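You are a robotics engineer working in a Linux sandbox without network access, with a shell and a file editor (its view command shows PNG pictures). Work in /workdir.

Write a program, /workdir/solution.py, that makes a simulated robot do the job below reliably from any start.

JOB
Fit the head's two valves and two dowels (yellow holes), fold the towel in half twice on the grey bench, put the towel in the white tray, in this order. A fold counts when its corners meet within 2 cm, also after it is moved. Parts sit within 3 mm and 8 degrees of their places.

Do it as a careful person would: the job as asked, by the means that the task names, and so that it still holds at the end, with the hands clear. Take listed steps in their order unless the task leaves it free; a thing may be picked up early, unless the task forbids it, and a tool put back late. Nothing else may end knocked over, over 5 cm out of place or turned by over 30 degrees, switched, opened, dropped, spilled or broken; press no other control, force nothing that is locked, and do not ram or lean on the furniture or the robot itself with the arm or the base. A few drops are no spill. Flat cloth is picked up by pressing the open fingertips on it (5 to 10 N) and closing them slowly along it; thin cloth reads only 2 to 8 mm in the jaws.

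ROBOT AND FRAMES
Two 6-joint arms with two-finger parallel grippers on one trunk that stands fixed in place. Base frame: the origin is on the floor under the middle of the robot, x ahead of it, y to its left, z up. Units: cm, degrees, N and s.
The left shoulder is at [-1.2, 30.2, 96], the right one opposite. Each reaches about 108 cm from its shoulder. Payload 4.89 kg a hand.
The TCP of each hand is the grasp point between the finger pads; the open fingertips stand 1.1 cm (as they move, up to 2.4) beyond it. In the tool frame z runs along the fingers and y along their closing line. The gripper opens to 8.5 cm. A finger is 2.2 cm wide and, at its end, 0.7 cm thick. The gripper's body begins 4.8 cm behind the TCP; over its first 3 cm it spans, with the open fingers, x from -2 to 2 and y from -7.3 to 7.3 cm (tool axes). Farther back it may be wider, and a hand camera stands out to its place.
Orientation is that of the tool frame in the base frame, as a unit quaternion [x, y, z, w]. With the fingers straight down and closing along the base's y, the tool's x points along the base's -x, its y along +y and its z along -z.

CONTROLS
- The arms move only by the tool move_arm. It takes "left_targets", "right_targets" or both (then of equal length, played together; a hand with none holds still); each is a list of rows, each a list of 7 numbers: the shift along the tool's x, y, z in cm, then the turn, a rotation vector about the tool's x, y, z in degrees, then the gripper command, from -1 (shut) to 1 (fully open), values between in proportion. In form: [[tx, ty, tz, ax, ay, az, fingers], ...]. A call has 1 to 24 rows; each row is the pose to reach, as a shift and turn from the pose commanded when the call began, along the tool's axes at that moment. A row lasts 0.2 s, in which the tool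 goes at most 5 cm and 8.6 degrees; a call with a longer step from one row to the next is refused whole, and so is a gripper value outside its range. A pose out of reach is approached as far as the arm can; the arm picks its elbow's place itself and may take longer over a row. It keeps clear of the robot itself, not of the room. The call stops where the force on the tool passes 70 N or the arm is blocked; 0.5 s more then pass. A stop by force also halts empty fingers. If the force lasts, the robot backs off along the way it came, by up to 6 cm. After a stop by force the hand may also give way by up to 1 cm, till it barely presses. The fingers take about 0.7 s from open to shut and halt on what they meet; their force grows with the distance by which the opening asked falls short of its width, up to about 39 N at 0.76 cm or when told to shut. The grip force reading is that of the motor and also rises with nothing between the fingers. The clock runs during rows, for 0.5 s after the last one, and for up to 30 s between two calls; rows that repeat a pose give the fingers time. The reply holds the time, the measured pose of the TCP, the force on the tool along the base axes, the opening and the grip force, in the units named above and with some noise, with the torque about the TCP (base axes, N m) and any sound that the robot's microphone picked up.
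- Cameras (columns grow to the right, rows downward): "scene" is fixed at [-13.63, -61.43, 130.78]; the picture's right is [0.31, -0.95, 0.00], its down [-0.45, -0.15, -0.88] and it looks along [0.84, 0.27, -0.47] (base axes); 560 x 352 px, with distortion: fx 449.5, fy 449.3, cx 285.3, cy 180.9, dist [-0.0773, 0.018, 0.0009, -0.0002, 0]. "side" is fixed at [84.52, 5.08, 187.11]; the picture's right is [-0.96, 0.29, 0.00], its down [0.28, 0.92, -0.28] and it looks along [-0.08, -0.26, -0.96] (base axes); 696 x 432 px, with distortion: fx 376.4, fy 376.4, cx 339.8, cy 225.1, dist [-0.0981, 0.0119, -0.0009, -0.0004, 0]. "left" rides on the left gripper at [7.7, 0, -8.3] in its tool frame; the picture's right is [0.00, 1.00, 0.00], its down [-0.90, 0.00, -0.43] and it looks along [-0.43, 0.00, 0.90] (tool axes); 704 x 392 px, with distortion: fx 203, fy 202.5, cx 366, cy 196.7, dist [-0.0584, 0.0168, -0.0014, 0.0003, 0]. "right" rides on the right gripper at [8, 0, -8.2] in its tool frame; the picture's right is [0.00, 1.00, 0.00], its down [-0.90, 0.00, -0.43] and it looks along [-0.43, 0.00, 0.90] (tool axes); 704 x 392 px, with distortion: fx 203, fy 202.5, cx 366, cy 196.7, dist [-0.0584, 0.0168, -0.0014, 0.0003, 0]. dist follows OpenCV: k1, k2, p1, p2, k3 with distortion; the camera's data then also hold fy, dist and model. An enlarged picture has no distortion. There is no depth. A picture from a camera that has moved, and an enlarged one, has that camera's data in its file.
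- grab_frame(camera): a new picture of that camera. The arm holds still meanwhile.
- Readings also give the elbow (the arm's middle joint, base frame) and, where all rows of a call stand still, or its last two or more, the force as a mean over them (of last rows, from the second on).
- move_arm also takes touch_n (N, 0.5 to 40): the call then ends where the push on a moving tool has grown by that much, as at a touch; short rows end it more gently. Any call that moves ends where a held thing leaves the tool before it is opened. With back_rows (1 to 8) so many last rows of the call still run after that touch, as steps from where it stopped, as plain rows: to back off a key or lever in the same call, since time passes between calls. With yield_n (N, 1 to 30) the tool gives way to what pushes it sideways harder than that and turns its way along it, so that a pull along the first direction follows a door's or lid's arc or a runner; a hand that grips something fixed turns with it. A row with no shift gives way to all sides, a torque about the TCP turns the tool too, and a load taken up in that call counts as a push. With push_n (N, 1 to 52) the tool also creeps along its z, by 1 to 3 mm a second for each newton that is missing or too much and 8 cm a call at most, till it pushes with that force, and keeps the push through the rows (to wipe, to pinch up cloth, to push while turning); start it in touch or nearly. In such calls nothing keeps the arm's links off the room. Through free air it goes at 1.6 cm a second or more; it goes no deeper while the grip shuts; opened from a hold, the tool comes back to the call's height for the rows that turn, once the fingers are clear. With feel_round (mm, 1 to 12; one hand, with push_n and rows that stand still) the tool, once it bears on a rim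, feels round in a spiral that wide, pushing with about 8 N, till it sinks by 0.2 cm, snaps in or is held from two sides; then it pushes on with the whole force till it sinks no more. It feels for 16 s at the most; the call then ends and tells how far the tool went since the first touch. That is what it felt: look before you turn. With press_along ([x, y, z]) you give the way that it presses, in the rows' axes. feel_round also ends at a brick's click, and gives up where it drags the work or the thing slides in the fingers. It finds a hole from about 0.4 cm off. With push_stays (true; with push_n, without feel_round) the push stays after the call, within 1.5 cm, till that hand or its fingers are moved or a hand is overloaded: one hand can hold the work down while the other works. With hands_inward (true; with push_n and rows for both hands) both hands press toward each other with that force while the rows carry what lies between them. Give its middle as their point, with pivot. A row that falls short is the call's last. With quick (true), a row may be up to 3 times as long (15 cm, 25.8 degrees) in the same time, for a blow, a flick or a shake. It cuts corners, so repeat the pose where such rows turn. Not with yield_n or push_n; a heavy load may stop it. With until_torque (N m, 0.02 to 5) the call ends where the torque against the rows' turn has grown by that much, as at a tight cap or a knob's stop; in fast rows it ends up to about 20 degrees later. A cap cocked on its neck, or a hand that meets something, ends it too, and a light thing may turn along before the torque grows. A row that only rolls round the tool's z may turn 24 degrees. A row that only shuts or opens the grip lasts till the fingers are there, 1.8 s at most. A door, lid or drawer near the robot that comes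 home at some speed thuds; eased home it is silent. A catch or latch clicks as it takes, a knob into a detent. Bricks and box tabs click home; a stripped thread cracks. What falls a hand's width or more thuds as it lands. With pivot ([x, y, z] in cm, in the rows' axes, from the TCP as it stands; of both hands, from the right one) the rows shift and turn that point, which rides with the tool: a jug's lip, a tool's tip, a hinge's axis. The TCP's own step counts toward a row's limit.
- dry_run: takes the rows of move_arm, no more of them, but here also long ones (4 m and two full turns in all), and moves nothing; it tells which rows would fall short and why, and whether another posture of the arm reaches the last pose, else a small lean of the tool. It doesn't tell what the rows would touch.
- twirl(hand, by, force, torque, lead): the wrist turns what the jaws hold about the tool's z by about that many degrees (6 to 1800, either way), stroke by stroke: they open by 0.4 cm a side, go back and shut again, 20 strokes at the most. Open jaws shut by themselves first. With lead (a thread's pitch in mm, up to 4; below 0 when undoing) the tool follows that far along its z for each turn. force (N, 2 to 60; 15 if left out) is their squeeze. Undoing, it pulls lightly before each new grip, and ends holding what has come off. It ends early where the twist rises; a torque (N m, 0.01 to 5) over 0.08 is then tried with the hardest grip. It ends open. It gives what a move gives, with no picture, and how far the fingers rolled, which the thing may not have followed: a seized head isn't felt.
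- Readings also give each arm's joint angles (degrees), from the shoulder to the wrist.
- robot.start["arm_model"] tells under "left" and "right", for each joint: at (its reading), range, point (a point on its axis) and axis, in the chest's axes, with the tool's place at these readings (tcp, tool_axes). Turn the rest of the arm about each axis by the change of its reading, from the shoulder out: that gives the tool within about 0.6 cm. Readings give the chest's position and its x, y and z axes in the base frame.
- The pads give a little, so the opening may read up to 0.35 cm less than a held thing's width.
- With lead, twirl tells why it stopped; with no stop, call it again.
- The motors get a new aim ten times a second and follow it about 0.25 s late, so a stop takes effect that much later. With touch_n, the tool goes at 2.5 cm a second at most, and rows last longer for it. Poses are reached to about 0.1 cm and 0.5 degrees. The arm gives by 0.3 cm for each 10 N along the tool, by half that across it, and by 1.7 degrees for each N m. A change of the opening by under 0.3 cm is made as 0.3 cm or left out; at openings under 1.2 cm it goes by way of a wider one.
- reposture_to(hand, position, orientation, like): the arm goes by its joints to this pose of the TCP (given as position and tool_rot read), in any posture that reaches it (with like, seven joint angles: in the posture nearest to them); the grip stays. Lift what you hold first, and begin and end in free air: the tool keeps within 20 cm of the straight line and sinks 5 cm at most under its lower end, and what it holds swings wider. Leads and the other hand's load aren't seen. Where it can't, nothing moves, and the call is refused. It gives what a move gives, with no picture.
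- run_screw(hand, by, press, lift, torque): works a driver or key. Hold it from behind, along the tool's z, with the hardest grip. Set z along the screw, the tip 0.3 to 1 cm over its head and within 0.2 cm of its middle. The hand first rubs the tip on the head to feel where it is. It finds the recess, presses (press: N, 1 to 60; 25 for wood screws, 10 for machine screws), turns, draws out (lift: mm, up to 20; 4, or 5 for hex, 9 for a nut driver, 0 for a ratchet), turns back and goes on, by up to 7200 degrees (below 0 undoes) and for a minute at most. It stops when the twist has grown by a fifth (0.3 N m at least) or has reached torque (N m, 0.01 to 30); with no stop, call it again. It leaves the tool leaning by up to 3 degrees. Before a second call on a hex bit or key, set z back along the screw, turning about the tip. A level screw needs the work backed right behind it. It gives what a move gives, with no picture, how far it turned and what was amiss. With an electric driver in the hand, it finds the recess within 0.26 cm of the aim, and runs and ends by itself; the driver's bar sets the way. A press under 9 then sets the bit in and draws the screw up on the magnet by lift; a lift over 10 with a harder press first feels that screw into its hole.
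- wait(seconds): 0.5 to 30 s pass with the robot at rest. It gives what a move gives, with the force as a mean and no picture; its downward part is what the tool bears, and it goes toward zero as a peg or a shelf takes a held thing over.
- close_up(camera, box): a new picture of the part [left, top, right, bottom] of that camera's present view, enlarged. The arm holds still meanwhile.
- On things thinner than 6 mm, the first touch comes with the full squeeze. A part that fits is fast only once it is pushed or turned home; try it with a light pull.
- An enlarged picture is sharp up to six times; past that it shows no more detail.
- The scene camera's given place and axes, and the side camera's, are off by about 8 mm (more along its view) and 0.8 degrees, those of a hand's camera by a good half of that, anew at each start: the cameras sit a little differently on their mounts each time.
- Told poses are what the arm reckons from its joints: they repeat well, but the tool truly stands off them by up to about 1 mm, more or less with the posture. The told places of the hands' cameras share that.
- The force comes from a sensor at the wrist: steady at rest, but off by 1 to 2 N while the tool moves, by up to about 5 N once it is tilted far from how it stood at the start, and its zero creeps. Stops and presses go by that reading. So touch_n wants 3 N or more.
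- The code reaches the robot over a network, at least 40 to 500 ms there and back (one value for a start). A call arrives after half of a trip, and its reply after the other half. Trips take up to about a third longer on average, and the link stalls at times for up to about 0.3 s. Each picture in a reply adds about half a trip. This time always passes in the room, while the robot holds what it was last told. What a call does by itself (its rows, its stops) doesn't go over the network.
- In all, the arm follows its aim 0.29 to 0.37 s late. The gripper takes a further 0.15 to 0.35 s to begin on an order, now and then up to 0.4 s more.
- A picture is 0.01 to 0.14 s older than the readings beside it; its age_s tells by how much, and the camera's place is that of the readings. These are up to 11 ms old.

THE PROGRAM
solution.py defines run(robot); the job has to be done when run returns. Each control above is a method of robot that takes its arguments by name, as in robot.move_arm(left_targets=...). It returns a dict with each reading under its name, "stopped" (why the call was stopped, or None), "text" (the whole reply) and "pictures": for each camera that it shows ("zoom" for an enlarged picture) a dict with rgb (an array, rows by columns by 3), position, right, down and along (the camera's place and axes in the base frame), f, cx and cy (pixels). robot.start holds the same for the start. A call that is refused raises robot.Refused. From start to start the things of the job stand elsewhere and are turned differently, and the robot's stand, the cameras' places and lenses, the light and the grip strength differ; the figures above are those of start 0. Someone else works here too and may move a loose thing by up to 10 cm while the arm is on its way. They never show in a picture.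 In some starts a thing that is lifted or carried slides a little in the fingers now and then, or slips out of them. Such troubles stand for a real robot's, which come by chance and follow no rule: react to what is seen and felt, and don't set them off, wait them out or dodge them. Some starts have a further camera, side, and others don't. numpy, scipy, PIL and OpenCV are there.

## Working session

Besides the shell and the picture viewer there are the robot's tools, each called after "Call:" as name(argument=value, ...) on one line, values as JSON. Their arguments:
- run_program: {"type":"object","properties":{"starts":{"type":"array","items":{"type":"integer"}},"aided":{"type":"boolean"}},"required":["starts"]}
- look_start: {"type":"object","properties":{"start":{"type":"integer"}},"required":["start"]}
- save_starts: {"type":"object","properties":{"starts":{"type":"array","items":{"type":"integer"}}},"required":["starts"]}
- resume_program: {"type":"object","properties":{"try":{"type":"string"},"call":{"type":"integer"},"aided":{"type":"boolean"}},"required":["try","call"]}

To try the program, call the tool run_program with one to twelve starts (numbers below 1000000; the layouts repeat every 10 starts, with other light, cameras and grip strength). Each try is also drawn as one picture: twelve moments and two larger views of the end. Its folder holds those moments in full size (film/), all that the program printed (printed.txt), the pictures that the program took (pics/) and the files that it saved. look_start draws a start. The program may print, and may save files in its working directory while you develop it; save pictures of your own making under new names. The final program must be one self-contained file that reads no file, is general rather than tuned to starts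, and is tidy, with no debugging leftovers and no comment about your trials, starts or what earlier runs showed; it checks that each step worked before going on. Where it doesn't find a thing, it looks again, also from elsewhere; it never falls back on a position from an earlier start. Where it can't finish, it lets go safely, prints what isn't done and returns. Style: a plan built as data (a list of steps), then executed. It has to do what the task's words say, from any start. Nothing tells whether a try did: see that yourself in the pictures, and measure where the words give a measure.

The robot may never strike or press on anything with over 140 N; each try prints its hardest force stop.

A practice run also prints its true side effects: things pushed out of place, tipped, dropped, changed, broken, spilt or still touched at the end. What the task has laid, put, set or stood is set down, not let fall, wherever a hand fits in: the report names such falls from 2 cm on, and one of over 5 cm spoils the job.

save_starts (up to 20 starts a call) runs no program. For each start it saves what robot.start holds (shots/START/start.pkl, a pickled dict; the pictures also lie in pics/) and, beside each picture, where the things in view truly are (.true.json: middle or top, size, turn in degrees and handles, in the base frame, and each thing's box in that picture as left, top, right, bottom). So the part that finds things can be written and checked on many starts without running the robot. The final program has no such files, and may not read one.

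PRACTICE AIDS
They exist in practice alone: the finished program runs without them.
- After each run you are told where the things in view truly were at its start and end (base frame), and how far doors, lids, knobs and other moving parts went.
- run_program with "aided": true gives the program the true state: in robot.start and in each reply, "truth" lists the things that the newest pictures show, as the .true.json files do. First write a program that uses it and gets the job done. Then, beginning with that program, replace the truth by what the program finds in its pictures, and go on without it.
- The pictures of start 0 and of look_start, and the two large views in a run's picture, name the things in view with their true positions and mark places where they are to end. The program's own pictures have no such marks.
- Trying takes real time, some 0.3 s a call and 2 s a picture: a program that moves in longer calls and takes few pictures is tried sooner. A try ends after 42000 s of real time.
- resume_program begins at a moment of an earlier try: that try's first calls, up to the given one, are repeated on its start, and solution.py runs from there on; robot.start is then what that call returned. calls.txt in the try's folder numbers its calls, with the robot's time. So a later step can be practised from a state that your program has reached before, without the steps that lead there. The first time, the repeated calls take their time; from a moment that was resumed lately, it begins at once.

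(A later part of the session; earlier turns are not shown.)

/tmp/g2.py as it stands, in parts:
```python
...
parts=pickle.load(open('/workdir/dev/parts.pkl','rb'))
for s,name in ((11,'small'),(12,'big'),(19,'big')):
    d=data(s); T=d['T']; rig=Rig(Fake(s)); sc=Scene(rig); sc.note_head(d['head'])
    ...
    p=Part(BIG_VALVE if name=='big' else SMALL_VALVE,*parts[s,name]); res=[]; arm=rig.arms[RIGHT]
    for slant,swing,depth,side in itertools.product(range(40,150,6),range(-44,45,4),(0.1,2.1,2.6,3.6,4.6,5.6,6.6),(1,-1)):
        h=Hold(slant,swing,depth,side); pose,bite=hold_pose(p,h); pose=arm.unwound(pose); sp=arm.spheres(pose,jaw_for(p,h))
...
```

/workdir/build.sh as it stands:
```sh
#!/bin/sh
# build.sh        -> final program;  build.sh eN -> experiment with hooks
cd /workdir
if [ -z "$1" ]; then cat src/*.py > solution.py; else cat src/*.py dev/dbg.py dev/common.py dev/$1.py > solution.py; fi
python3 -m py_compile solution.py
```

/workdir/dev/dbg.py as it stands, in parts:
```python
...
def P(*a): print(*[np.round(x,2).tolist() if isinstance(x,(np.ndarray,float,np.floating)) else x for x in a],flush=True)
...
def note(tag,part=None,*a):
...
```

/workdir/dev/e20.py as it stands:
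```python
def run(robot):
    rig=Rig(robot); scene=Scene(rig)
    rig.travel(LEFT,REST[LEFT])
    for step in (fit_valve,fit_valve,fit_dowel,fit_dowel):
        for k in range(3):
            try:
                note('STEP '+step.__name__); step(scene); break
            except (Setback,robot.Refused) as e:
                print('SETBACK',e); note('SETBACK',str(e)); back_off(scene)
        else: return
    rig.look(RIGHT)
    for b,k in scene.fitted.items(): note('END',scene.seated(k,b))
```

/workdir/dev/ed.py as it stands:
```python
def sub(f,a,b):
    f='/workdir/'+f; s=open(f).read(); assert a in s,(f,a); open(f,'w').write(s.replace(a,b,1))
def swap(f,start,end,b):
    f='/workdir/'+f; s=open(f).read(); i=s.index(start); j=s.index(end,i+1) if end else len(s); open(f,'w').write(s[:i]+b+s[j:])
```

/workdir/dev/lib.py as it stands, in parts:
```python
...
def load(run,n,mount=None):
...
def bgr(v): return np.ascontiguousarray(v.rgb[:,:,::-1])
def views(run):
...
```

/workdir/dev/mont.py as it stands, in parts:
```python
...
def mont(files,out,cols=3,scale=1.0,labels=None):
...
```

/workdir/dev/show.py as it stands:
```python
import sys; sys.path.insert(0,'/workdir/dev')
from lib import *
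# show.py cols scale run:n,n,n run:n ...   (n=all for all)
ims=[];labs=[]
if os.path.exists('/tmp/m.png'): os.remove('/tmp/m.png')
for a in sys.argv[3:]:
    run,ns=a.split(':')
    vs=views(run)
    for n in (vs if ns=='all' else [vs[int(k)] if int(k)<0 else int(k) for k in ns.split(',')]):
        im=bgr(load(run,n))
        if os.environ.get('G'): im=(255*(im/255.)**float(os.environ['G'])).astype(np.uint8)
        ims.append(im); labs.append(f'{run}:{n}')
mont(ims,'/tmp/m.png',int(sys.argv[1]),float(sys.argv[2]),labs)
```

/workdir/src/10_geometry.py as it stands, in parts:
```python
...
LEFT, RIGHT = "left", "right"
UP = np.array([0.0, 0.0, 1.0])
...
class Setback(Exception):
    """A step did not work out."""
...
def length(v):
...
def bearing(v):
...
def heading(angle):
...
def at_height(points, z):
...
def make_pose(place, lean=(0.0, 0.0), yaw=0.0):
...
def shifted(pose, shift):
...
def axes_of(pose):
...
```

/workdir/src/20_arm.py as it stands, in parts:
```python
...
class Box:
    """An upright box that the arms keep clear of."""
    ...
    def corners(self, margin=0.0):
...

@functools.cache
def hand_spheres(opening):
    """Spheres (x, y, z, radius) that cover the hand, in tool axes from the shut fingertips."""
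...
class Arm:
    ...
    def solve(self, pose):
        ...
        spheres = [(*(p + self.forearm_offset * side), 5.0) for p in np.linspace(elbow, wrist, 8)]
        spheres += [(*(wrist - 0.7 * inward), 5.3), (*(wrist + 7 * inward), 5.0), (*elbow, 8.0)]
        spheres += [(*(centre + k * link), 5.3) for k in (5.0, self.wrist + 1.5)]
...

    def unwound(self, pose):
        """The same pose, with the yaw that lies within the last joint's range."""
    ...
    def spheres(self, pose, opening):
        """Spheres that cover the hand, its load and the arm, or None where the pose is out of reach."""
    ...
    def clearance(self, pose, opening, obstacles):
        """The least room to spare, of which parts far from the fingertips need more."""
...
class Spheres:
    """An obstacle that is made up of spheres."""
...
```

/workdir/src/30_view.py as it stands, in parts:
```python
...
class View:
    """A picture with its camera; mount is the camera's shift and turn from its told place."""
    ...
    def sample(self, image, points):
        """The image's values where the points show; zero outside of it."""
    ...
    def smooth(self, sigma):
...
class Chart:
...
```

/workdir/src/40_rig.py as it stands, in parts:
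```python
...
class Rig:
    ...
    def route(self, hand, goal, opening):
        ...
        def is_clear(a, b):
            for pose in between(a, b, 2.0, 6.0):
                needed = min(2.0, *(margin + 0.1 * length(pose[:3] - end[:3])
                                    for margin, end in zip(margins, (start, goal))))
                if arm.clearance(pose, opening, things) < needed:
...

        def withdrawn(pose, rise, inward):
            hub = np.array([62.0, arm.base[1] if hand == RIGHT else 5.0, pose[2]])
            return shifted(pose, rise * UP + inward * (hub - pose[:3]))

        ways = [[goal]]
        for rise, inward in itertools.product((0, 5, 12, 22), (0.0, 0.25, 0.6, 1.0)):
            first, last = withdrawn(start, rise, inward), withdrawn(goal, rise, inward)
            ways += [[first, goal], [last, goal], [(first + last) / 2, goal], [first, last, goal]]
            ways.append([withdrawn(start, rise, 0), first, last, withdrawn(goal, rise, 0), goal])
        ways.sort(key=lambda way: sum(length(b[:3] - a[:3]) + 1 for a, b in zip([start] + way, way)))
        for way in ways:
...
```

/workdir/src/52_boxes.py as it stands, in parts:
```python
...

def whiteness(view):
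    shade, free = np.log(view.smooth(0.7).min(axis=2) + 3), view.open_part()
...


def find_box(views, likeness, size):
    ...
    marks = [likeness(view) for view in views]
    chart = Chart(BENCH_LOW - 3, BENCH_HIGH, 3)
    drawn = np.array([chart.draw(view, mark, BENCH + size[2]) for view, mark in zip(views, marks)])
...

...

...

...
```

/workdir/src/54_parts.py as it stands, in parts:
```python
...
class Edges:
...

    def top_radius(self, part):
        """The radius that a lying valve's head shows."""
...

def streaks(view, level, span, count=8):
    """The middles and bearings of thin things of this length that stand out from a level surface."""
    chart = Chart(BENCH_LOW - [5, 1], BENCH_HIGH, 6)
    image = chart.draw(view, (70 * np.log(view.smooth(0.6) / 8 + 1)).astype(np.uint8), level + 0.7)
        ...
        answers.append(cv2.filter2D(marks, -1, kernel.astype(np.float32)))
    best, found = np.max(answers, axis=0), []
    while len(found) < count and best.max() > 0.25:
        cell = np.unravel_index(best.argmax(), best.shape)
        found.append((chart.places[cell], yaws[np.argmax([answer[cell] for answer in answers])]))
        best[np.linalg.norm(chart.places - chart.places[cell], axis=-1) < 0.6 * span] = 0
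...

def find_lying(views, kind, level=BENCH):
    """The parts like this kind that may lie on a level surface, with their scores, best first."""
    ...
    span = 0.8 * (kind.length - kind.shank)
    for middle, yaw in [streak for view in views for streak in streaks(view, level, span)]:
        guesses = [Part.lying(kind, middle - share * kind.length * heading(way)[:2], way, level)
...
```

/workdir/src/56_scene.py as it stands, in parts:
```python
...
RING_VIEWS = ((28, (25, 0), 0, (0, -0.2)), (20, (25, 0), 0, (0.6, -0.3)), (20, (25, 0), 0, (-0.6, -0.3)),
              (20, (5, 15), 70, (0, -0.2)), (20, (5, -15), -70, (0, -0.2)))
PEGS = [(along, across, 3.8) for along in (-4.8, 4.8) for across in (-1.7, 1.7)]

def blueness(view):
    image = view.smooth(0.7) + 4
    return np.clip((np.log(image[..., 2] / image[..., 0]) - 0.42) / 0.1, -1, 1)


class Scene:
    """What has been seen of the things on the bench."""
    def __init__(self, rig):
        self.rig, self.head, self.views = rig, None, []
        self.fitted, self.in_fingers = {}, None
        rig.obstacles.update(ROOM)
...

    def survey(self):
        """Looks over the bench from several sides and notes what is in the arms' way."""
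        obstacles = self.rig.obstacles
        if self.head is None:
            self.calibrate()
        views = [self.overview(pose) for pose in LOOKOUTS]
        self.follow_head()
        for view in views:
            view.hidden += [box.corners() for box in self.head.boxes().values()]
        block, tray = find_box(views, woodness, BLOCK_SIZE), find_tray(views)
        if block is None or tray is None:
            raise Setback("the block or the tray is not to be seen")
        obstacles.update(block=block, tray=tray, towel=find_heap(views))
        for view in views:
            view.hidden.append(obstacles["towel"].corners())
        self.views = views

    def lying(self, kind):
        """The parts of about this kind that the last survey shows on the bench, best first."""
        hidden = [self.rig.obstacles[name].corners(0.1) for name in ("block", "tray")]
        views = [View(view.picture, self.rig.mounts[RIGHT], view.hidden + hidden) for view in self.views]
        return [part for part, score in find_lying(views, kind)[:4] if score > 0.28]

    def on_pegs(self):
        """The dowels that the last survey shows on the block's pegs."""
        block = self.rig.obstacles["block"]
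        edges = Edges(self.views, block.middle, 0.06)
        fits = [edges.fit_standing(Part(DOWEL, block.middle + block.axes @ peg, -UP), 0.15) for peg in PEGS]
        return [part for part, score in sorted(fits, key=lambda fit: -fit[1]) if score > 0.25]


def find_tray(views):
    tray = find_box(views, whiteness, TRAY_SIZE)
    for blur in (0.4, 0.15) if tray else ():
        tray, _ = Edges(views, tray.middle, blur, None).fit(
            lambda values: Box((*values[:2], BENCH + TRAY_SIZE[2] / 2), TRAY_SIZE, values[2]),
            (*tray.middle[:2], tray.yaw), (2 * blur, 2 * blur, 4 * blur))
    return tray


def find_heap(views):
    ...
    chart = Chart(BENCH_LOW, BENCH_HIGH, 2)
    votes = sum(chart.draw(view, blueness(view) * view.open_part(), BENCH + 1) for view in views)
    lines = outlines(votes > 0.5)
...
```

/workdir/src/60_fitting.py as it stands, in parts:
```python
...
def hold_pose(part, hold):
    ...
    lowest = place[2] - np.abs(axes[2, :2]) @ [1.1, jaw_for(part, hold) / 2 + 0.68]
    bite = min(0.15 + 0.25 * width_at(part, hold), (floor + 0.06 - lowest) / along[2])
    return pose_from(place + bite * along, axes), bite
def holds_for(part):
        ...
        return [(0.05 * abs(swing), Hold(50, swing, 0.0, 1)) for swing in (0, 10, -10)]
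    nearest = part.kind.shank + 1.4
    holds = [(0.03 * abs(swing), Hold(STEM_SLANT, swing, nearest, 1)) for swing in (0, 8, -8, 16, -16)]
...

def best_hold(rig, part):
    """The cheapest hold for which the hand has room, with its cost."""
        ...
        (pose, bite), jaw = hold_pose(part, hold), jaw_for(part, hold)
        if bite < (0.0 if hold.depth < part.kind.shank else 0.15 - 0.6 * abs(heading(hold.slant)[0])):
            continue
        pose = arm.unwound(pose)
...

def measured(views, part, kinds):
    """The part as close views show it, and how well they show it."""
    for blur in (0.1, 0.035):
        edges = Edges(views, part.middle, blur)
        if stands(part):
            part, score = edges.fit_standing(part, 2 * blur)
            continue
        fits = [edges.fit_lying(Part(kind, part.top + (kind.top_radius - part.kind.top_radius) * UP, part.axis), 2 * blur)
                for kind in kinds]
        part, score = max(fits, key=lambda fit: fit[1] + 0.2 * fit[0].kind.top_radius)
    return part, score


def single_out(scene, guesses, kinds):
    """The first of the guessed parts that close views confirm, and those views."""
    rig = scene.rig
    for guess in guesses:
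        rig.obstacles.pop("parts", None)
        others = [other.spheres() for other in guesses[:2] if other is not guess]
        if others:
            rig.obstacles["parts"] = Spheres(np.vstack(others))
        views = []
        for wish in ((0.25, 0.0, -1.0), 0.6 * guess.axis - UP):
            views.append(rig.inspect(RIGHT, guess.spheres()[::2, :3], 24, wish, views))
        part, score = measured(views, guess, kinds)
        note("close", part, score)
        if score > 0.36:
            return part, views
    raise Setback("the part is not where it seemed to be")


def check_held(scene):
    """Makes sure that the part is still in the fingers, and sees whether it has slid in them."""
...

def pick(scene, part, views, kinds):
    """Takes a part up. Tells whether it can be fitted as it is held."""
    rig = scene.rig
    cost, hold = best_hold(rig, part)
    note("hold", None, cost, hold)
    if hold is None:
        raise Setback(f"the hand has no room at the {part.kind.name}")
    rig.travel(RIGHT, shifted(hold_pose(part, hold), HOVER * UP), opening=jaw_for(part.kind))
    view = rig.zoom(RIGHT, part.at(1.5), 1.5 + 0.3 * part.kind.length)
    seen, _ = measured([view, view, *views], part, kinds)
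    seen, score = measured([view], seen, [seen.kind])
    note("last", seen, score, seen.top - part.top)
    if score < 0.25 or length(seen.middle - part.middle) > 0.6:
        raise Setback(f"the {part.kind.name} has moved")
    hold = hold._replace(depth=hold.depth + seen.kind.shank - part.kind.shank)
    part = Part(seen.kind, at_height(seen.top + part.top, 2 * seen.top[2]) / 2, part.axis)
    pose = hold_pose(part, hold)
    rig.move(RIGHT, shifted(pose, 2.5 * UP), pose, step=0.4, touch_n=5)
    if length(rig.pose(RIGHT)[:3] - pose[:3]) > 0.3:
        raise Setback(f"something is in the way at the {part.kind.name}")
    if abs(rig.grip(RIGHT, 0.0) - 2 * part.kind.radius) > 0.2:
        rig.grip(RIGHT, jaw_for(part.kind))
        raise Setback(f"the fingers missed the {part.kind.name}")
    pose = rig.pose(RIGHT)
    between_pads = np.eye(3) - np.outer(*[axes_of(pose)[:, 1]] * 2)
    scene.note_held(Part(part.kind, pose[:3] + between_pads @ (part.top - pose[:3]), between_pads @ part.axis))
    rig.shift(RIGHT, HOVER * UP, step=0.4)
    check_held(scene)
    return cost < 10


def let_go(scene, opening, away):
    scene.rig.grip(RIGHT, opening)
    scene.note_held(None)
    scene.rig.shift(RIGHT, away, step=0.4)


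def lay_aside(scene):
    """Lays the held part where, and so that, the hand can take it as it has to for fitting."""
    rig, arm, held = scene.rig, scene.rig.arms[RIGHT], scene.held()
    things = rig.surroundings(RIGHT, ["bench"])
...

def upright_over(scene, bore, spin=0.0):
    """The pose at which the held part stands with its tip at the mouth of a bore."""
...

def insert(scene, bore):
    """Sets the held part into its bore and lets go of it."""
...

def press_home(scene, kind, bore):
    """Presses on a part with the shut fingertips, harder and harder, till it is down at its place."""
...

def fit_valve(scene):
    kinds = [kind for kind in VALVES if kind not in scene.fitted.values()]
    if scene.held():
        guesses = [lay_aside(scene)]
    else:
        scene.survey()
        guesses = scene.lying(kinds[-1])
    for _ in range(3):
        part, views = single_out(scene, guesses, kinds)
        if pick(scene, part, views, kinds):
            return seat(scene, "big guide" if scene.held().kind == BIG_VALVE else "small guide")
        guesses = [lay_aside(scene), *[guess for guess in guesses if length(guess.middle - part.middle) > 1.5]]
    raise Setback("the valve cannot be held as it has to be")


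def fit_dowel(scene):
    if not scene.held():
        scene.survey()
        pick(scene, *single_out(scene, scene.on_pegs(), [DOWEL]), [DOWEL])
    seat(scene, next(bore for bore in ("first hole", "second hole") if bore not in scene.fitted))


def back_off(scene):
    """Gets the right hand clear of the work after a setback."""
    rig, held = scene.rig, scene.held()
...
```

```bash
cd /workdir && sed -i "s/,(19,'big'))/,)/; s/(0.1,2.1,2.6,3.6,4.6,5.6,6.6)/(-0.6,0.1,2.1,2.5,3.6,4.6,5.6,6.6)/" /tmp/g2.py && python3 /tmp/g2.py; python3 - <<'EOF'
import sys; sys.path.insert(0,'/workdir/dev')
from lib import *
for i,s in enumerate(hand_spheres(1.3)[9:32]): print(i+9,s,end=' ')
EOF
G=0.6 python3 dev/show.py 2 1.2 025_start24:122,133 2>/dev/null || G=0.6 python3 dev/show.py 2 1.2 024_start5:130 022_start5:28
```

```text
11 55
   (0.29, (118, -20, 2.1, -1), -0.24, {'side wall': (0.29, 63), 'block': (0.38, 47)})
   (0.13, (118, -16, 2.1, -1), -0.13, {'side wall': (0.75, 63), 'block': (0.13, 47)})
   (0.01, (112, -12, 2.5, -1), 0.03, {'side wall': (0.01, 63), 'block': (0.09, 47)})
  + (-0.06, (112, -8, 2.1, -1), 0.18, {'side wall': (0.19, 63), 'block': (-0.06, 47)})
  + (-0.16, (112, -8, 2.5, -1), 0.13, {'side wall': (0.5, 63), 'block': (-0.16, 47)})
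  + (-0.24, (106, 0, 2.5, -1), 0.29, {'side wall': (-0.08, 63), 'block': (-0.24, 47)})
12 55
   (0.04, (112, -4, -0.6, 1), 0.78, {'side wall': (0.13, 63), 'block': (0.04, 41)})
   (0.04, (112, -4, -0.6, -1), 0.78, {'side wall': (0.13, 63), 'block': (0.04, 24), 'tray': (1.36, 8)})
   (-0.04, (100, -12, 6.6, 1), -0.25, {'block': (-0.04, 38), 'tray': (0.02, 13)})
  + (0.04, (112, -4, -0.6, 1), 0.78, {'side wall': (0.13, 63), 'block': (0.04, 41)})
  + (0.04, (112, -4, -0.6, -1), 0.78, {'side wall': (0.13, 63), 'block': (0.04, 24), 'tray': (1.36, 8)})
  + (-0.04, (106, -12, -0.6, 1), 0.5, {'side wall': (0.78, 8), 'block': (-0.04, 41)})
9 [-0.75 -1.   -0.35  0.4 ] 10 [ 0.   -1.   -0.35  0.4 ] 11 [ 0.75 -1.   -0.35  0.4 ] 12 [-0.5 -1.3 -1.4  0.7] 13 [-0.5 -1.3 -2.4  0.7] 14 [-0.5 -1.3 -3.4  0.7] 15 [ 0.5 -1.3 -1.4  0.7] 16 [ 0.5 -1.3 -2.4  0.7] 17 [ 0.5 -1.3 -3.4  0.7] 18 [-1.4  -1.4  -4.45  0.7 ] 19 [-0.7  -2.25 -4.7   0.7 ] 20 [-0.85 -3.15 -5.1   0.7 ] 21 [ 0.   -1.4  -4.45  0.7 ] 22 [ 0.   -2.25 -4.7   0.7 ] 23 [ 0.   -3.15 -5.1   0.7 ] 24 [ 1.4  -1.4  -4.45  0.7 ] 25 [ 0.7  -2.25 -4.7   0.7 ] 26 [ 0.85 -3.15 -5.1   0.7 ] 27 [ 0.   -2.75 -6.5   1.75] 28 [ 0.   -3.68 -7.52  1.8 ] 29 [ 0.   -4.6  -8.54  1.85] 30 [ 0.   -5.53 -9.56  1.9 ] 31 [ 0.  -1.5 -9.5  2.7] 
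```

View /tmp/m.png

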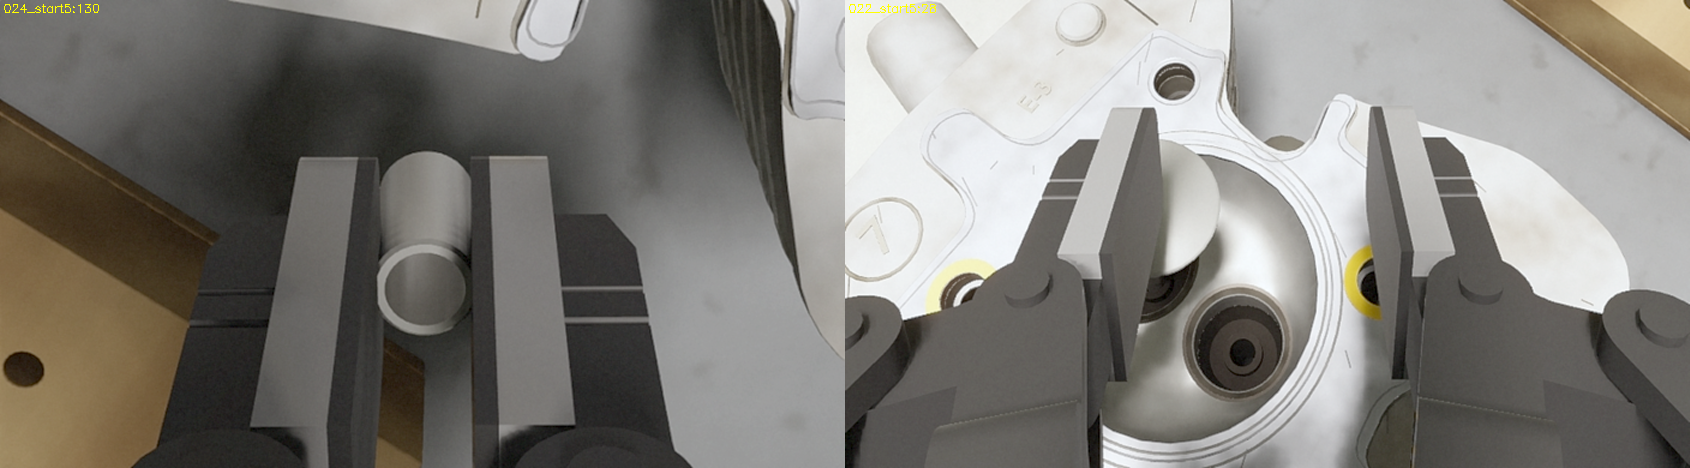

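```bash
cd /workdir/dev && python3 - <<'EOF'
from ed import *
swap('src/60_fitting.py','    nearest = part.kind.shank + 1.4','def best_hold','''    holds = [(0.03 * abs(swing), Hold(STEM_SLANT, swing, part.kind.shank + 1.4, 1)) for swing in (0, 8, -8, 16, -16)]
    for slant, swing, side in itertools.product(range(52, 125, 6), range(-32, 33, 4), (1, -1)):
        cost = FOR_MOVING_ONLY + 0.02 * abs(swing) + 0.01 * abs(slant - 82) + 0.5 * (side < 0)
        holds += [(cost + 0.2 * farther, Hold(slant, swing, 4.1 - 0.02 * slant + farther, side)) for farther in (0, 1, 2, 3.5)]
        holds += [(cost + 1.0, Hold(slant, swing, at_rim, side)) for at_rim in (-0.4, 0.5)]
    return holds


''')
sub('src/60_fitting.py','bite = min(0.15 + 0.25 * width_at(part, hold), ','bite = min(0.3, ')
sub('src/60_fitting.py','''        if bite < (0.0 if hold.depth < part.kind.shank else 0.15 - 0.6 * abs(heading(hold.slant)[0])):
''','''        if bite < (0.25 if hold.depth < part.kind.shank else 0.15 - 0.6 * abs(heading(hold.slant)[0])):
''')
EOF
python3 /tmp/g.py | grep -v "slant=55"; cd ..; cat > dev/e21.py <<'EOF'
def run(robot):
    rig=Rig(robot); scene=Scene(rig)
    for lean,x in (((0,0),70),((0,-20),70),((-15,-15),78)):
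        p=make_pose((x,-54,90),lean); rig.travel(RIGHT,p,opening=0)
        c=lambda p: rig.arms[RIGHT].clearance(p,0,[ROOM['side wall']])
        while c(p)>0.3: p=shifted(p,[0,-0.1,0])
        rig.move(RIGHT,p)
        for k in range(10):
            p=shifted(p,[0,-0.5,0]); s=rig.move(RIGHT,p,step=0.25); e=rig.pose(RIGHT)-p
            if abs(e[1])>0.15 or s: break
        P(lean,c(p),c(rig.pose(RIGHT)),e,s)
        rig.shift(RIGHT,[0,8,0])
EOF
./build.sh e21
```

```text
11 small [ 66.73 -73.5 ] 122 13.3 Hold(slant=118, swing=-16, depth=1.7399999999999998, side=-1) -0.08 0.25 1.1
12 big [ 78.45 -70.02] 49 17.6 Hold(slant=106, swing=-8, depth=-0.4, side=1) 0.3 0.08 1.5
12 small [ 61.63 -69.19] -165 11.2 Hold(slant=76, swing=24, depth=2.5799999999999996, side=1) 0.03 1.74 0.2
13 big [ 69.01 -73.77] 23 11.5 Hold(slant=106, swing=-28, depth=1.9799999999999995, side=1) -0.01 0.79 0.8
13 small [ 75.2  -57.63] -167 12.1 Hold(slant=76, swing=0, depth=-0.4, side=1) 0.3 0.69 1.1
16 big [ 72.73 -60.4 ] 20 11.5 Hold(slant=118, swing=8, depth=3.7399999999999998, side=1) -0.06 1.01 0.8
16 small [ 66.5  -60.17] 175 10.9 Hold(slant=94, swing=-4, depth=2.2199999999999998, side=1) 0.3 1.44 0.2
17 big [ 82.59 -65.29] 96 10.6 Hold(slant=94, swing=0, depth=2.2199999999999998, side=1) 0.3 1.93 0.1
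18 small [ 60.96 -62.95] 163 10.7 Hold(slant=82, swing=0, depth=2.4599999999999995, side=1) 0.3 2.03 0.1
19 big [ 63.98 -71.18] 8 12.9 Hold(slant=94, swing=-20, depth=3.2199999999999998, side=1) 0.19 0.23 1.4
```

Call:
run_program(starts=[5], aided=true)

```text
start 5: the program ran to its end; ended at 34 s after 21 calls; force stops 0; side effects: none; picture: runs/026_start5/film.png
truly, at the start (base frame, cm): scraped cylinder head middle [75.7, -48.3, 78.0], turned -90.0 degrees; big lapped valve middle [60.9, -47.3, 73.8], turned -162.0 degrees; small lapped valve middle [92.4, -68.5, 73.7], turned -175.0 degrees; dowel sleeve middle [64.6, -63.1, 77.6], turned -101.0 degrees; dowel sleeve middle [63.9, -66.5, 77.6], turned -101.0 degrees; towel middle [83.0, -3.6, 74.7], its own corners [[80.9, -6.7, 73.1], [88.9, -13.1, 75.4], [98.5, -2.0, 73.2], [74.7, 9.6, 73.1]], 31% lying open; grey bench top [83.4, -28.8, 73.0], turned -90.0 degrees; white tray top [95.9, -47.5, 73.4], turned -90.0 degrees; valve block middle [69.0, -65.7, 75.2], turned -101.0 degrees
truly, at the end (base frame, cm): scraped cylinder head middle [75.7, -48.3, 78.0], turned -90.0 degrees; big lapped valve middle [60.9, -47.3, 73.8], turned -162.0 degrees; small lapped valve middle [92.4, -68.5, 73.7], turned -175.0 degrees; dowel sleeve middle [64.6, -63.1, 77.6], turned -101.0 degrees; dowel sleeve middle [63.9, -66.5, 77.6], turned -101.0 degrees; towel middle [83.0, -3.6, 74.7], its own corners [[80.9, -6.7, 73.1], [88.9, -13.1, 75.4], [98.5, -2.0, 73.2], [74.7, 9.6, 73.1]], 31% lying open; grey bench top [83.4, -28.8, 73.0], turned -90.0 degrees; white tray top [95.9, -47.5, 73.4], turned -90.0 degrees; valve block middle [69.0, -65.7, 75.2], turned -101.0 degrees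; white tray middle [95.9, -47.5, 74.4], turned -90.0 degrees
(0, 0) -1.29 -0.88 [-0.05, 0.45, -0.03, 0.11, -0.11, 0.23] None
(0, -20) -1.37 -0.9 [0.04, 0.7, -0.03, -0.48, 0.19, 0.58] stopped in row 2 (right hand): the arm was blocked (forearm on something outside); the commanded pose is now the measured one
(-15, -15) -1.4 -1.01 [0.02, 0.49, 0.03, 0.02, 0.02, 0.0] None
```

```bash
cd /workdir && sed -i 's/(\*(wrist - 0.7 \* inward), 5.3)/(*(wrist - 0.5 * inward), 5.1)/' src/20_arm.py && cat > /tmp/col.py <<'EOF'
import sys; sys.path.insert(0,'/workdir/dev')
from lib import *
for run in sorted(glob.glob('/workdir/runs/02[35]_*')):
    run=os.path.basename(run); ns=views(run); out=[]
    v=load(run,ns[9]); T={}
    for n in ns[:11]: T.update({t['name']:t for t in load(run,n).d['truth']})
    cols={k:[] for k in ('bench','towel','wood','tray')}
    for n in ns[6:10]:
        v=load(run,n); im=v.smooth(1.0); free=v.open_part()
        t=T['valve block']; pts=dict(bench=circle(np.array([100,-28,73.]),[1,2,3,4]),towel=circle(np.array(T['towel']['centre']),[2,4,6]),wood=circle(at_height(t['centre'],76.6),[0.8,1.5,2]),tray=circle(at_height(T['white tray'].get('top',T['white tray'].get('centre')),73.4),[2,5,7]))
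        for k,p in pts.items(): cols[k]+=list(v.sample(im,p)[v.sample(free,p)>0.99])
    for k,c in cols.items():
        c=np.array(c)+3; out+=[k,np.percentile(np.log(c[:,0]/c[:,2]),[3,50,97]),int(np.median(c[:,1]))]
    print(run[-2:],*out)
EOF
python3 /tmp/col.py
```

```text
10 bench [0.08 0.1  0.11] 104 towel [-1.29 -0.85 -0.35] 71 wood [0.72 0.84 1.02] 90 tray [0.18 0.19 0.21] 165
11 bench [0.08 0.09 0.1 ] 115 towel [-1.38 -0.82 -0.27] 89 wood [0.76 0.87 1.01] 82 tray [0.16 0.18 0.2 ] 182
12 bench [0.11 0.13 0.14] 88 towel [-1.3  -0.91 -0.34] 71 wood [0.74 0.97 1.26] 69 tray [0.2  0.22 0.23] 148
13 bench [0.   0.02 0.03] 103 towel [-1.5  -1.05 -0.4 ] 73 wood [0.66 0.71 0.83] 100 tray [0.1  0.12 0.14] 179
14 bench [0.02 0.03 0.05] 110 towel [-1.49 -0.98 -0.2 ] 55 wood [0.66 0.7  0.86] 110 tray [0.12 0.13 0.15] 178
15 bench [-0.03 -0.02 -0.01] 109 towel [-1.54 -1.07 -0.36] 46 wood [0.62 0.7  1.1 ] 99 tray [0.06 0.07 0.11] 185
16 bench [-0.05 -0.04 -0.03] 109 towel [-1.47 -0.94 -0.36] 80 wood [0.55 0.69 1.08] 99 tray [0.06 0.07 0.09] 179
17 bench [0.04 0.05 0.06] 125 towel [-1.39 -0.85 -0.31] 86 wood [0.67 0.75 1.19] 112 tray [0.11 0.12 0.14] 197
18 bench [-0.04 -0.04 -0.03] 115 towel [-1.49 -1.11 -0.6 ] 88 wood [0.52 0.69 0.87] 101 tray [0.06 0.07 0.08] 189
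19 bench [0.11 0.13 0.15] 95 towel [-1.22 -0.82 -0.23] 59 wood [0.75 0.9  1.16] 83 tray [0.18 0.2  0.24] 164
20 bench [0.13 0.15 0.16] 97 towel [-1.34 -0.79 -0.25] 65 wood [0.75 0.84 1.01] 106 tray [0.23 0.25 0.26] 169
21 bench [0.14 0.15 0.17] 93 towel [-1.32 -0.88 -0.26] 67 wood [0.8  0.97 1.12] 74 tray [0.21 0.22 0.25] 152
22 bench [0.03 0.03 0.04] 114 towel [-1.54 -0.93 -0.38] 90 wood [0.56 0.68 1.12] 132 tray [0.1  0.11 0.14] 189
23 bench [-0.06 -0.05 -0.03] 89 towel [-1.78 -1.15 -0.5 ] 60 wood [0.54 0.57 0.66] 119 tray [0.05 0.06 0.08] 148
24 bench [-0.12 -0.11 -0.1 ] 84 towel [-1.75 -1.14 -0.5 ] 50 wood [0.49 0.54 0.62] 114 tray [0.03 0.04 0.05] 139
26 bench [-0.1  -0.08 -0.06] 88 towel [-1.71 -1.13 -0.39] 58 wood [0.54 0.65 1.1 ] 96 tray [0.03 0.04 0.06] 153
27 bench [-0.02  0.    0.01] 104 towel [-1.82 -0.95 -0.4 ] 69 wood [0.65 0.75 1.1 ] 86 tray [0.1  0.11 0.12] 173
28 bench [0.04 0.06 0.07] 104 towel [-1.47 -0.92 -0.35] 60 wood [0.67 0.78 0.97] 104 tray [0.14 0.15 0.17] 174
29 bench [0.07 0.07 0.1 ] 99 towel [-1.3  -0.85 -0.36] 74 wood [0.7  0.79 1.09] 105 tray [0.14 0.16 0.19] 171
```

```bash
cd /workdir && cat > /tmp/a.py <<'EOF'
import sys; sys.path.insert(0,'/workdir/dev')
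from lib import *
ims=[]
for run in sorted(glob.glob('/workdir/runs/025_*')):
    run=os.path.basename(run); ns=views(run)
    ps=[pickle.load(open(f'/workdir/runs/{run}/v{n:03d}.pkl','rb'))['poses']['right'] for n in ns]
    for i,p in enumerate(ps):
        if length(p-LOOKOUTS[1])>2 or run[-2:] not in ('23','24','26'): continue
        vs=[load(run,n) for n in ns[i-1:i+5]]; T={}
        for v in vs: T.update({t['name']:t for t in v.d['truth']})
        t=T['scraped cylinder head']
        for v in vs: v.hidden=list(v.hidden)+[Box(t['centre'],(17,18,10),t['yaw']).corners()]
        b=find_box(vs,woodness,BLOCK_SIZE); h=find_heap(vs); tr=find_tray(vs)
        print(run[-2:],ns[i],(b.middle-T['valve block']['centre'])[:2],round((b.yaw-T['valve block']['yaw'])%180-90,1),h.middle,2*h.half,tr.middle)
        if (run[-2:],len(ims)) in (('23',0),('26',6)):
            for v in vs[:6:2]: ims+=[bgr(v),np.clip(np.dstack([blueness(v),0*blueness(v),woodness(v)])*255,0,255).astype(np.uint8)]
mont(ims,'/tmp/m.png',6,0.45,['']*20)
EOF
python3 /tmp/a.py
```

```text
23 17 [-0.02 -0.02] -0.4 [ 75.88 -12.31  75.  ] [24.52 22.36  4.  ] [ 95.47 -53.78  74.4 ]
23 35 [ 0.   -0.02] -0.7 [ 75.88 -12.31  75.  ] [24.52 22.36  4.  ] [ 95.45 -53.78  74.4 ]
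23 53 [26.5  77.61] 32.0 [ 75.88 -12.31  75.  ] [24.52 22.36  4.  ] [ 95.5  -53.78  74.4 ]
24 17 [0.02 0.08] -0.2 [81.28 -2.13 75.  ] [21.57 24.75  4.  ] [ 96.66 -55.81  74.4 ]
24 62 [0.05 0.08] -0.8 [81.15 -2.25 75.  ] [21.21 24.75  4.  ] [ 96.69 -55.82  74.4 ]
24 112 [-0.13  0.09] -1.1 [81.35 -2.35 75.  ] [21.5  24.77  4.  ] [ 96.69 -55.82  74.4 ]
24 174 [0.01 0.03] 0.5 [81.35 -2.35 75.  ] [21.5  24.77  4.  ] [ 96.68 -55.82  74.4 ]
26 17 [-0.04 -0.14] -1.0 [ 77.22 -10.98  75.  ] [19.25 23.31  4.  ] [ 94.48 -52.86  74.4 ]
```

View /tmp/m.png

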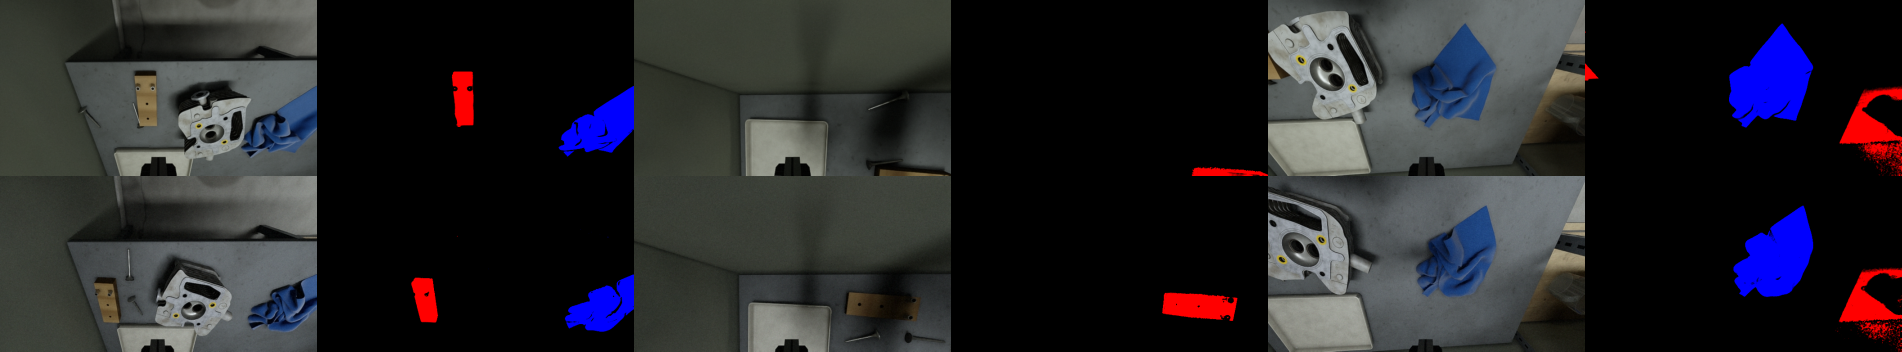

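```bash
cd /workdir/dev && python3 - <<'EOF'
from ed import *
sub('src/52_boxes.py','chart = Chart(BENCH_LOW - 3, BENCH_HIGH, 3)','chart = Chart(BENCH_LOW - 3, BENCH_HIGH - [0, 10], 3)')
sub('src/20_arm.py','''@functools.cache
''','''class Tray(Box):
    """A box that is open at the top."""

    WALL, FLOOR = 0.6, 0.4

    def distance(self, points):
        hollow = Box(self.middle + (50 + self.FLOOR) * UP, 2 * (self.half + [-self.WALL, -self.WALL, 50]), self.yaw)
        return np.maximum(super().distance(points), -hollow.distance(points))


@functools.cache
''')
sub('src/40_rig.py','''        def withdrawn(pose, rise, inward):
            hub = np.array([62.0, arm.base[1] if hand == RIGHT else 5.0, pose[2]])
            return shifted(pose, rise * UP + inward * (hub - pose[:3]))

        ways = [[goal]]
        for rise, inward in itertools.product((0, 5, 12, 22), (0.0, 0.25, 0.6, 1.0)):
            first, last = withdrawn(start, rise, inward), withdrawn(goal, rise, inward)
            ways += [[first, goal], [last, goal], [(first + last) / 2, goal], [first, last, goal]]
            ways.append([withdrawn(start, rise, 0), first, last, withdrawn(goal, rise, 0), goal])
''','''        def withdrawn(pose, rise, inward=0.0, leaning=1.0):
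            hub = np.array([62.0, arm.base[1] if hand == RIGHT else 5.0, pose[2]])
            return make_pose(pose[:3] + rise * UP + inward * (hub - pose[:3]), leaning * pose[3:5], pose[5])

        ways = [[goal]]
        for manner in itertools.product((0, 5, 12, 22), (0.0, 0.25, 0.6, 1.0), (1.0, 0.0)):
            first, last = withdrawn(start, *manner), withdrawn(goal, *manner)
            ways += [[first, goal], [last, goal], [(first + last) / 2, goal], [first, last, goal]]
            ways.append([withdrawn(start, manner[0]), first, last, withdrawn(goal, manner[0]), goal])
''')
sub('src/40_rig.py','''                needed = min(2.0, *(margin + 0.1 * length(pose[:3] - end[:3])
''','''                needed = min(2.0, *(margin + 0.1 * length(pose[:2] - end[:2])
''')
sub('src/56_scene.py','''def blueness(view):
    image = view.smooth(0.7) + 4
    return np.clip((np.log(image[..., 2] / image[..., 0]) - 0.42) / 0.1, -1, 1)


''','')
sub('src/52_boxes.py','''def whiteness''','''def blueness(view):
    return np.clip((-warmth(view) - 0.3) / 0.1, -1, 1) * view.open_part()


def whiteness''')
s=open('/workdir/src/56_scene.py').read(); i=s.index('def find_tray')
open('/workdir/src/52_boxes.py','a').write(s[i:].replace('lambda values: Box(','lambda values: Tray(').replace('blueness(view) * view.open_part()','blueness(view)'))
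open('/workdir/src/56_scene.py','w').write(s[:i])
sub('src/56_scene.py','''              (20, (5, 15), 70, (0, -0.2)), (20, (5, -15), -70, (0, -0.2)))''','''              (20, (5, 15), 70, (0, -0.2)), (20, (5, -15), -70, (0, -0.2)), (19, (-8, 0), 0, (0, -0.45)))''')
swap('src/56_scene.py','    def survey(self):',None,'''    def survey(self):
        """Looks over the bench from several sides and notes what is in the arms' way."""
        obstacles = self.rig.obstacles
        if self.head is None:
            self.calibrate()
        self.views = [self.overview(pose) for pose in LOOKOUTS]
        self.follow_head()
        views = self.views_past("head", "pipe")
        block, tray = find_box(views, woodness, BLOCK_SIZE), find_tray(views)
        if block is None or tray is None:
            raise Setback("the block or the tray is not to be seen")
        obstacles.update(block=block, tray=tray, towel=find_heap(views))
        edges = Edges(views, block.middle, 0.06)
        fits = [edges.fit_standing(Part(DOWEL, block.middle + block.axes @ peg, -UP), 0.15) for peg in PEGS]
        self.loose = [part for part, score in sorted(fits, key=lambda fit: -fit[1]) if score > 0.27]

    def views_past(self, *names):
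        """The views of the last survey with these things blotted out."""
        hidden = [self.rig.obstacles[name].corners(0.1) for name in names]
        return [View(view.picture, self.rig.mounts[RIGHT], view.hidden + hidden) for view in self.views]

    def lying(self, kind):
        """The parts of about this kind that the last survey shows on the bench, best first."""
        found = find_lying(self.views_past("head", "pipe", "towel", "block", "tray"), kind, BENCH)
        for part, score in found[:4]:
            note("guess", part, score)
        return [part for part, score in found[:4] if score > 0.25]

    def strayed(self, kind):
        """The parts of about this kind that the last survey shows on top of other things."""
        for name, level in (("tray", BENCH + Tray.FLOOR), ("head", DECK), ("block", BENCH + BLOCK_SIZE[2])):
            for part, score in find_lying(self.views, kind, level, self.rig.obstacles[name])[:2]:
                if score > 0.3:
                    yield part

    def avoid_all_but(self, part):
        self.loose = [other for other in self.loose if length(other.middle - part.middle) > 1.5]
        self.rig.obstacles["loose"] = Spheres(np.vstack([np.zeros((1, 4)), *(other.spheres() for other in self.loose)]))


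''')
sub('src/56_scene.py','self.fitted, self.in_fingers = {}, None','self.loose, self.fitted, self.in_fingers = [], {}, None')
sub('src/54_parts.py','''def streaks(view, level, span, count=8):
    """The middles and bearings of thin things of this length that stand out from a level surface."""
''','''def streaks(view, level, span, support, count=8):
    """The middles and bearings of thin things of this length that stand out from a level surface."""
''')
sub('src/54_parts.py','''    best, found = np.max(answers, axis=0), []
''','''    best, found = np.max(answers, axis=0), []
    if support:
        best[support.distance(at_height(chart.places, BENCH + 0.2)) > 0] = 0
''')
sub('src/54_parts.py','def find_lying(views, kind, level=BENCH):','def find_lying(views, kind, level, support=None):')
sub('src/54_parts.py','streaks(view, level, span)]','streaks(view, level, span, support)]')
swap('src/60_fitting.py','def measured','def check_held','''def measured(views, part, kinds):
    """The part as close views show it, and how well they show it."""
    for blur, slides in ((0.1, (0.0, -0.5, 0.5)), (0.035, (0.0,))):
        edges = Edges(views, part.middle, blur)
        if stands(part):
            part, score = edges.fit_standing(part, 2 * blur)
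            continue
        starts = [Part(kind, at_height(part.at(slide), part.top[2] + kind.top_radius - part.kind.top_radius), part.axis)
                  for kind in kinds for slide in slides]
        part, score = max((edges.fit_lying(start, 2 * blur) for start in starts),
                          key=lambda fit: fit[1] + 0.2 * fit[0].kind.top_radius)
    return part, score


def single_out(scene, guesses, kinds):
    """The first of the guessed parts that close views confirm, and those views."""
    for guess in guesses:
        views = []
        for wish in ((0.25, 0.0, -1.0), 0.6 * guess.axis - UP):
            views.append(scene.rig.inspect(RIGHT, guess.spheres()[::2, :3], 24, wish, views))
        part, score = measured(views, guess, kinds)
        note("close", part, score)
        scene.avoid_all_but(guess)
        if score > 0.36:
            return part, views
    raise Setback("no part is where one seemed to be")


''')
swap('src/60_fitting.py','def pick(scene','def upright_over','''def pick(scene, part, views, kinds):
    """Takes a part up. Tells whether it can be fitted as it is held."""
    rig = scene.rig
    cost, hold = best_hold(rig, part)
    note("hold", None, cost, hold)
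    if hold is None:
        raise Setback(f"the hand has no room at the {part.kind.name}")
    rig.travel(RIGHT, shifted(hold_pose(part, hold)[0], HOVER * UP), opening=jaw_for(part, hold))
    view = rig.zoom(RIGHT, part.at(1.5), 1.5 + 0.3 * part.kind.length)
    seen, _ = measured([view, *views], part, kinds)
    last, score = measured([view], seen, [seen.kind])
    note("last", seen, score, last.top - seen.top)
    if score < 0.2 or length(last.middle - part.middle) > 0.8:
        raise Setback(f"the {part.kind.name} has moved")
    if seen.kind != part.kind:
        return pick(scene, seen, [view, *views], [seen.kind])
    part, (pose, _) = seen, hold_pose(seen, hold)
    rig.move(RIGHT, shifted(pose, 2.5 * UP), pose, step=0.4, touch_n=4)
    if length(rig.pose(RIGHT)[:3] - pose[:3]) > 0.3:
        raise Setback(f"something is in the way at the {part.kind.name}")
    note("down", None, rig.pose(RIGHT) - pose, rig.force(RIGHT))
    if abs(rig.grip(RIGHT, 0.0) - width_at(part, hold)) > 0.3:
        note("missed", None, rig.opening(RIGHT))
        rig.grip(RIGHT, jaw_for(part, hold))
        raise Setback(f"the fingers missed the {part.kind.name}")
    pose = rig.pose(RIGHT)
    between_pads = np.eye(3) - np.outer(*[axes_of(pose)[:, 1]] * 2)
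    scene.note_held(Part(part.kind, pose[:3] + between_pads @ (part.top - pose[:3]), between_pads @ part.axis))
    rig.shift(RIGHT, HOVER * UP, step=0.4)
    check_held(scene)
    return hold.slant == STEM_SLANT


def let_go(scene, gap, away):
    rig = scene.rig
    rig.grip(RIGHT, rig.opening(RIGHT) + gap)
    scene.note_held(None)
    rig.shift(RIGHT, away, step=0.4)


def free_place(scene):
    """Where and how the held part can be laid so that the hand can take it as it has to for fitting."""
    rig, arm, held = scene.rig, scene.rig.arms[RIGHT], scene.held()
    things = rig.surroundings(RIGHT, ["bench"])
    places = at_height(Chart(BENCH_LOW + 9, BENCH_HIGH - 9, 1 / 3).places.reshape(-1, 2), BENCH + 1)
    rooms = np.min([thing.distance(places) for thing in things], axis=0)
    order = np.argsort(np.linalg.norm(places - held.middle, axis=1) - 5 * np.minimum(rooms, 10.0))
    for needed, k, spin in itertools.product((1.8, 0.7), order[rooms[order] > 5.0], sorted(range(-180, 180, 30), key=abs)):
        yaw = bearing(held.axis) + spin
        goal, *rolled = [Part.lying(held.kind, places[k] - held.kind.length / 2 * heading(yaw + roll), yaw + roll)
                         for roll in (0, -12, 12)]
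        poses = [bringing(rig.pose(RIGHT), held, goal, spin)]
        poses += [hold_pose(part, Hold(STEM_SLANT, 0, part.kind.shank + 1.4, 1))[0] for part in rolled]
        if all(arm.clearance(arm.unwound(shifted(pose, rise * UP)), rig.opening(RIGHT) + 0.8, things) > needed
               for pose in poses for rise in (0.0, HOVER)):
            return goal, poses[0]
    raise Setback(f"there is no free place for the {held.kind.name}")


def lay_aside(scene):
    rig = scene.rig
    goal, pose = free_place(scene)
    rig.travel(RIGHT, shifted(pose, HOVER * UP))
    check_held(scene)
    rig.move(RIGHT, bringing(rig.pose(RIGHT), scene.held(), goal, 0.0), step=0.3, touch_n=4)
    note("laid", goal, rig.pose(RIGHT) - pose)
    let_go(scene, 0.8, HOVER * UP)
    return goal


''')
swap('src/60_fitting.py','def insert(scene','def press_home','''def find_bore(rig, pose, depth, push):
    """Feels for a bore's mouth with the held part's tip, round the pose at which it should be there."""
    down = [float(v) for v in -rig.tool(RIGHT)[1][2]]
    for attempt, width in enumerate((3, 3, 3, 4, 6)):
        aim = shifted(pose, 0.1 * bool(attempt) * heading(120 * attempt))
        rig.move(RIGHT, shifted(aim, 0.3 * UP), step=0.3)
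        rig.move(RIGHT, shifted(aim, -1.5 * depth * UP), step=0.12, touch_n=4)
        note("touch", None, rig.pose(RIGHT) - pose, rig.force(RIGHT))
        for manner in ({"yield_n": 2}, {"feel_round": width}):
            if rig.pose(RIGHT)[2] > pose[2] - depth:
                rig.stand(RIGHT, 8, press_along=down, push_n=push, **manner)
                note("felt", None, rig.pose(RIGHT) - pose, rig.force(RIGHT))
        if rig.pose(RIGHT)[2] < pose[2] - depth:
            return True
        rig.shift(RIGHT, (pose[2] + 0.3 - rig.pose(RIGHT)[2]) * UP, step=0.3)
    return False


def insert(scene, bore):
    """Sets the held part into its bore and lets go of it."""
    rig, kind = scene.rig, scene.held().kind
    rise = (DECK + 2.0 - scene.head.mouth(bore)[2]) * UP
    approach(scene, bore, rise)
    pose = upright_over(scene, bore)
    if rig.move(RIGHT, shifted(pose, rise), step=1.5) or rig.move(RIGHT, shifted(pose, 0.6 * UP), step=0.5, touch_n=4):
        raise Setback(f"the {kind.name} did not get to its bore")
    if not find_bore(rig, pose, *((0.9, 7) if kind in VALVES else (0.3, 16))):
        rig.move(RIGHT, shifted(pose, rise), step=0.5)
        raise Setback(f"the {kind.name} did not find its bore")
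    let_go(scene, 0.4, -5.0 * axes_of(pose)[:, 2])
    rig.shift(RIGHT, 3.0 * UP)


''')
swap('src/60_fitting.py','def fit_valve','def back_off','''def fit_valve(scene):
    kinds = [kind for kind in VALVES if kind not in scene.fitted.values()]
    if scene.held():
        guesses = [lay_aside(scene)]
    else:
        scene.survey()
        lying = scene.lying(kinds[-1])
        scene.loose += lying[:len(kinds)]
        guesses = itertools.chain(lying, scene.strayed(kinds[-1]))
    for _ in range(3):
        if pick(scene, *single_out(scene, guesses, kinds), kinds):
            return seat(scene, "big guide" if scene.held().kind == BIG_VALVE else "small guide")
        guesses = [lay_aside(scene)]
    raise Setback("the valve cannot be held as it has to be")


def fit_dowel(scene):
    if not scene.held():
        scene.survey()
        pick(scene, *single_out(scene, scene.loose or itertools.chain(scene.lying(DOWEL), scene.strayed(DOWEL)), [DOWEL]), [DOWEL])
    seat(scene, next(bore for bore in ("first hole", "second hole") if bore not in scene.fitted))


''')
swap('src/54_parts.py','    def top_radius','def streaks','\n')
EOF
cd ..; cat > dev/sum.sh <<'EOF'
#!/bin/sh
# sum.sh RUN pattern
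for d in /workdir/runs/$1*; do echo "== $(basename $d)"; grep -E "$2" $d/log.txt | grep -v '^ *\[' | cut -c1-${3:-130}; done
EOF
chmod +x dev/sum.sh; sed -i "s/print('SETBACK',e); //" dev/e20.py; ./build.sh e20
```

```text
(no output)
```

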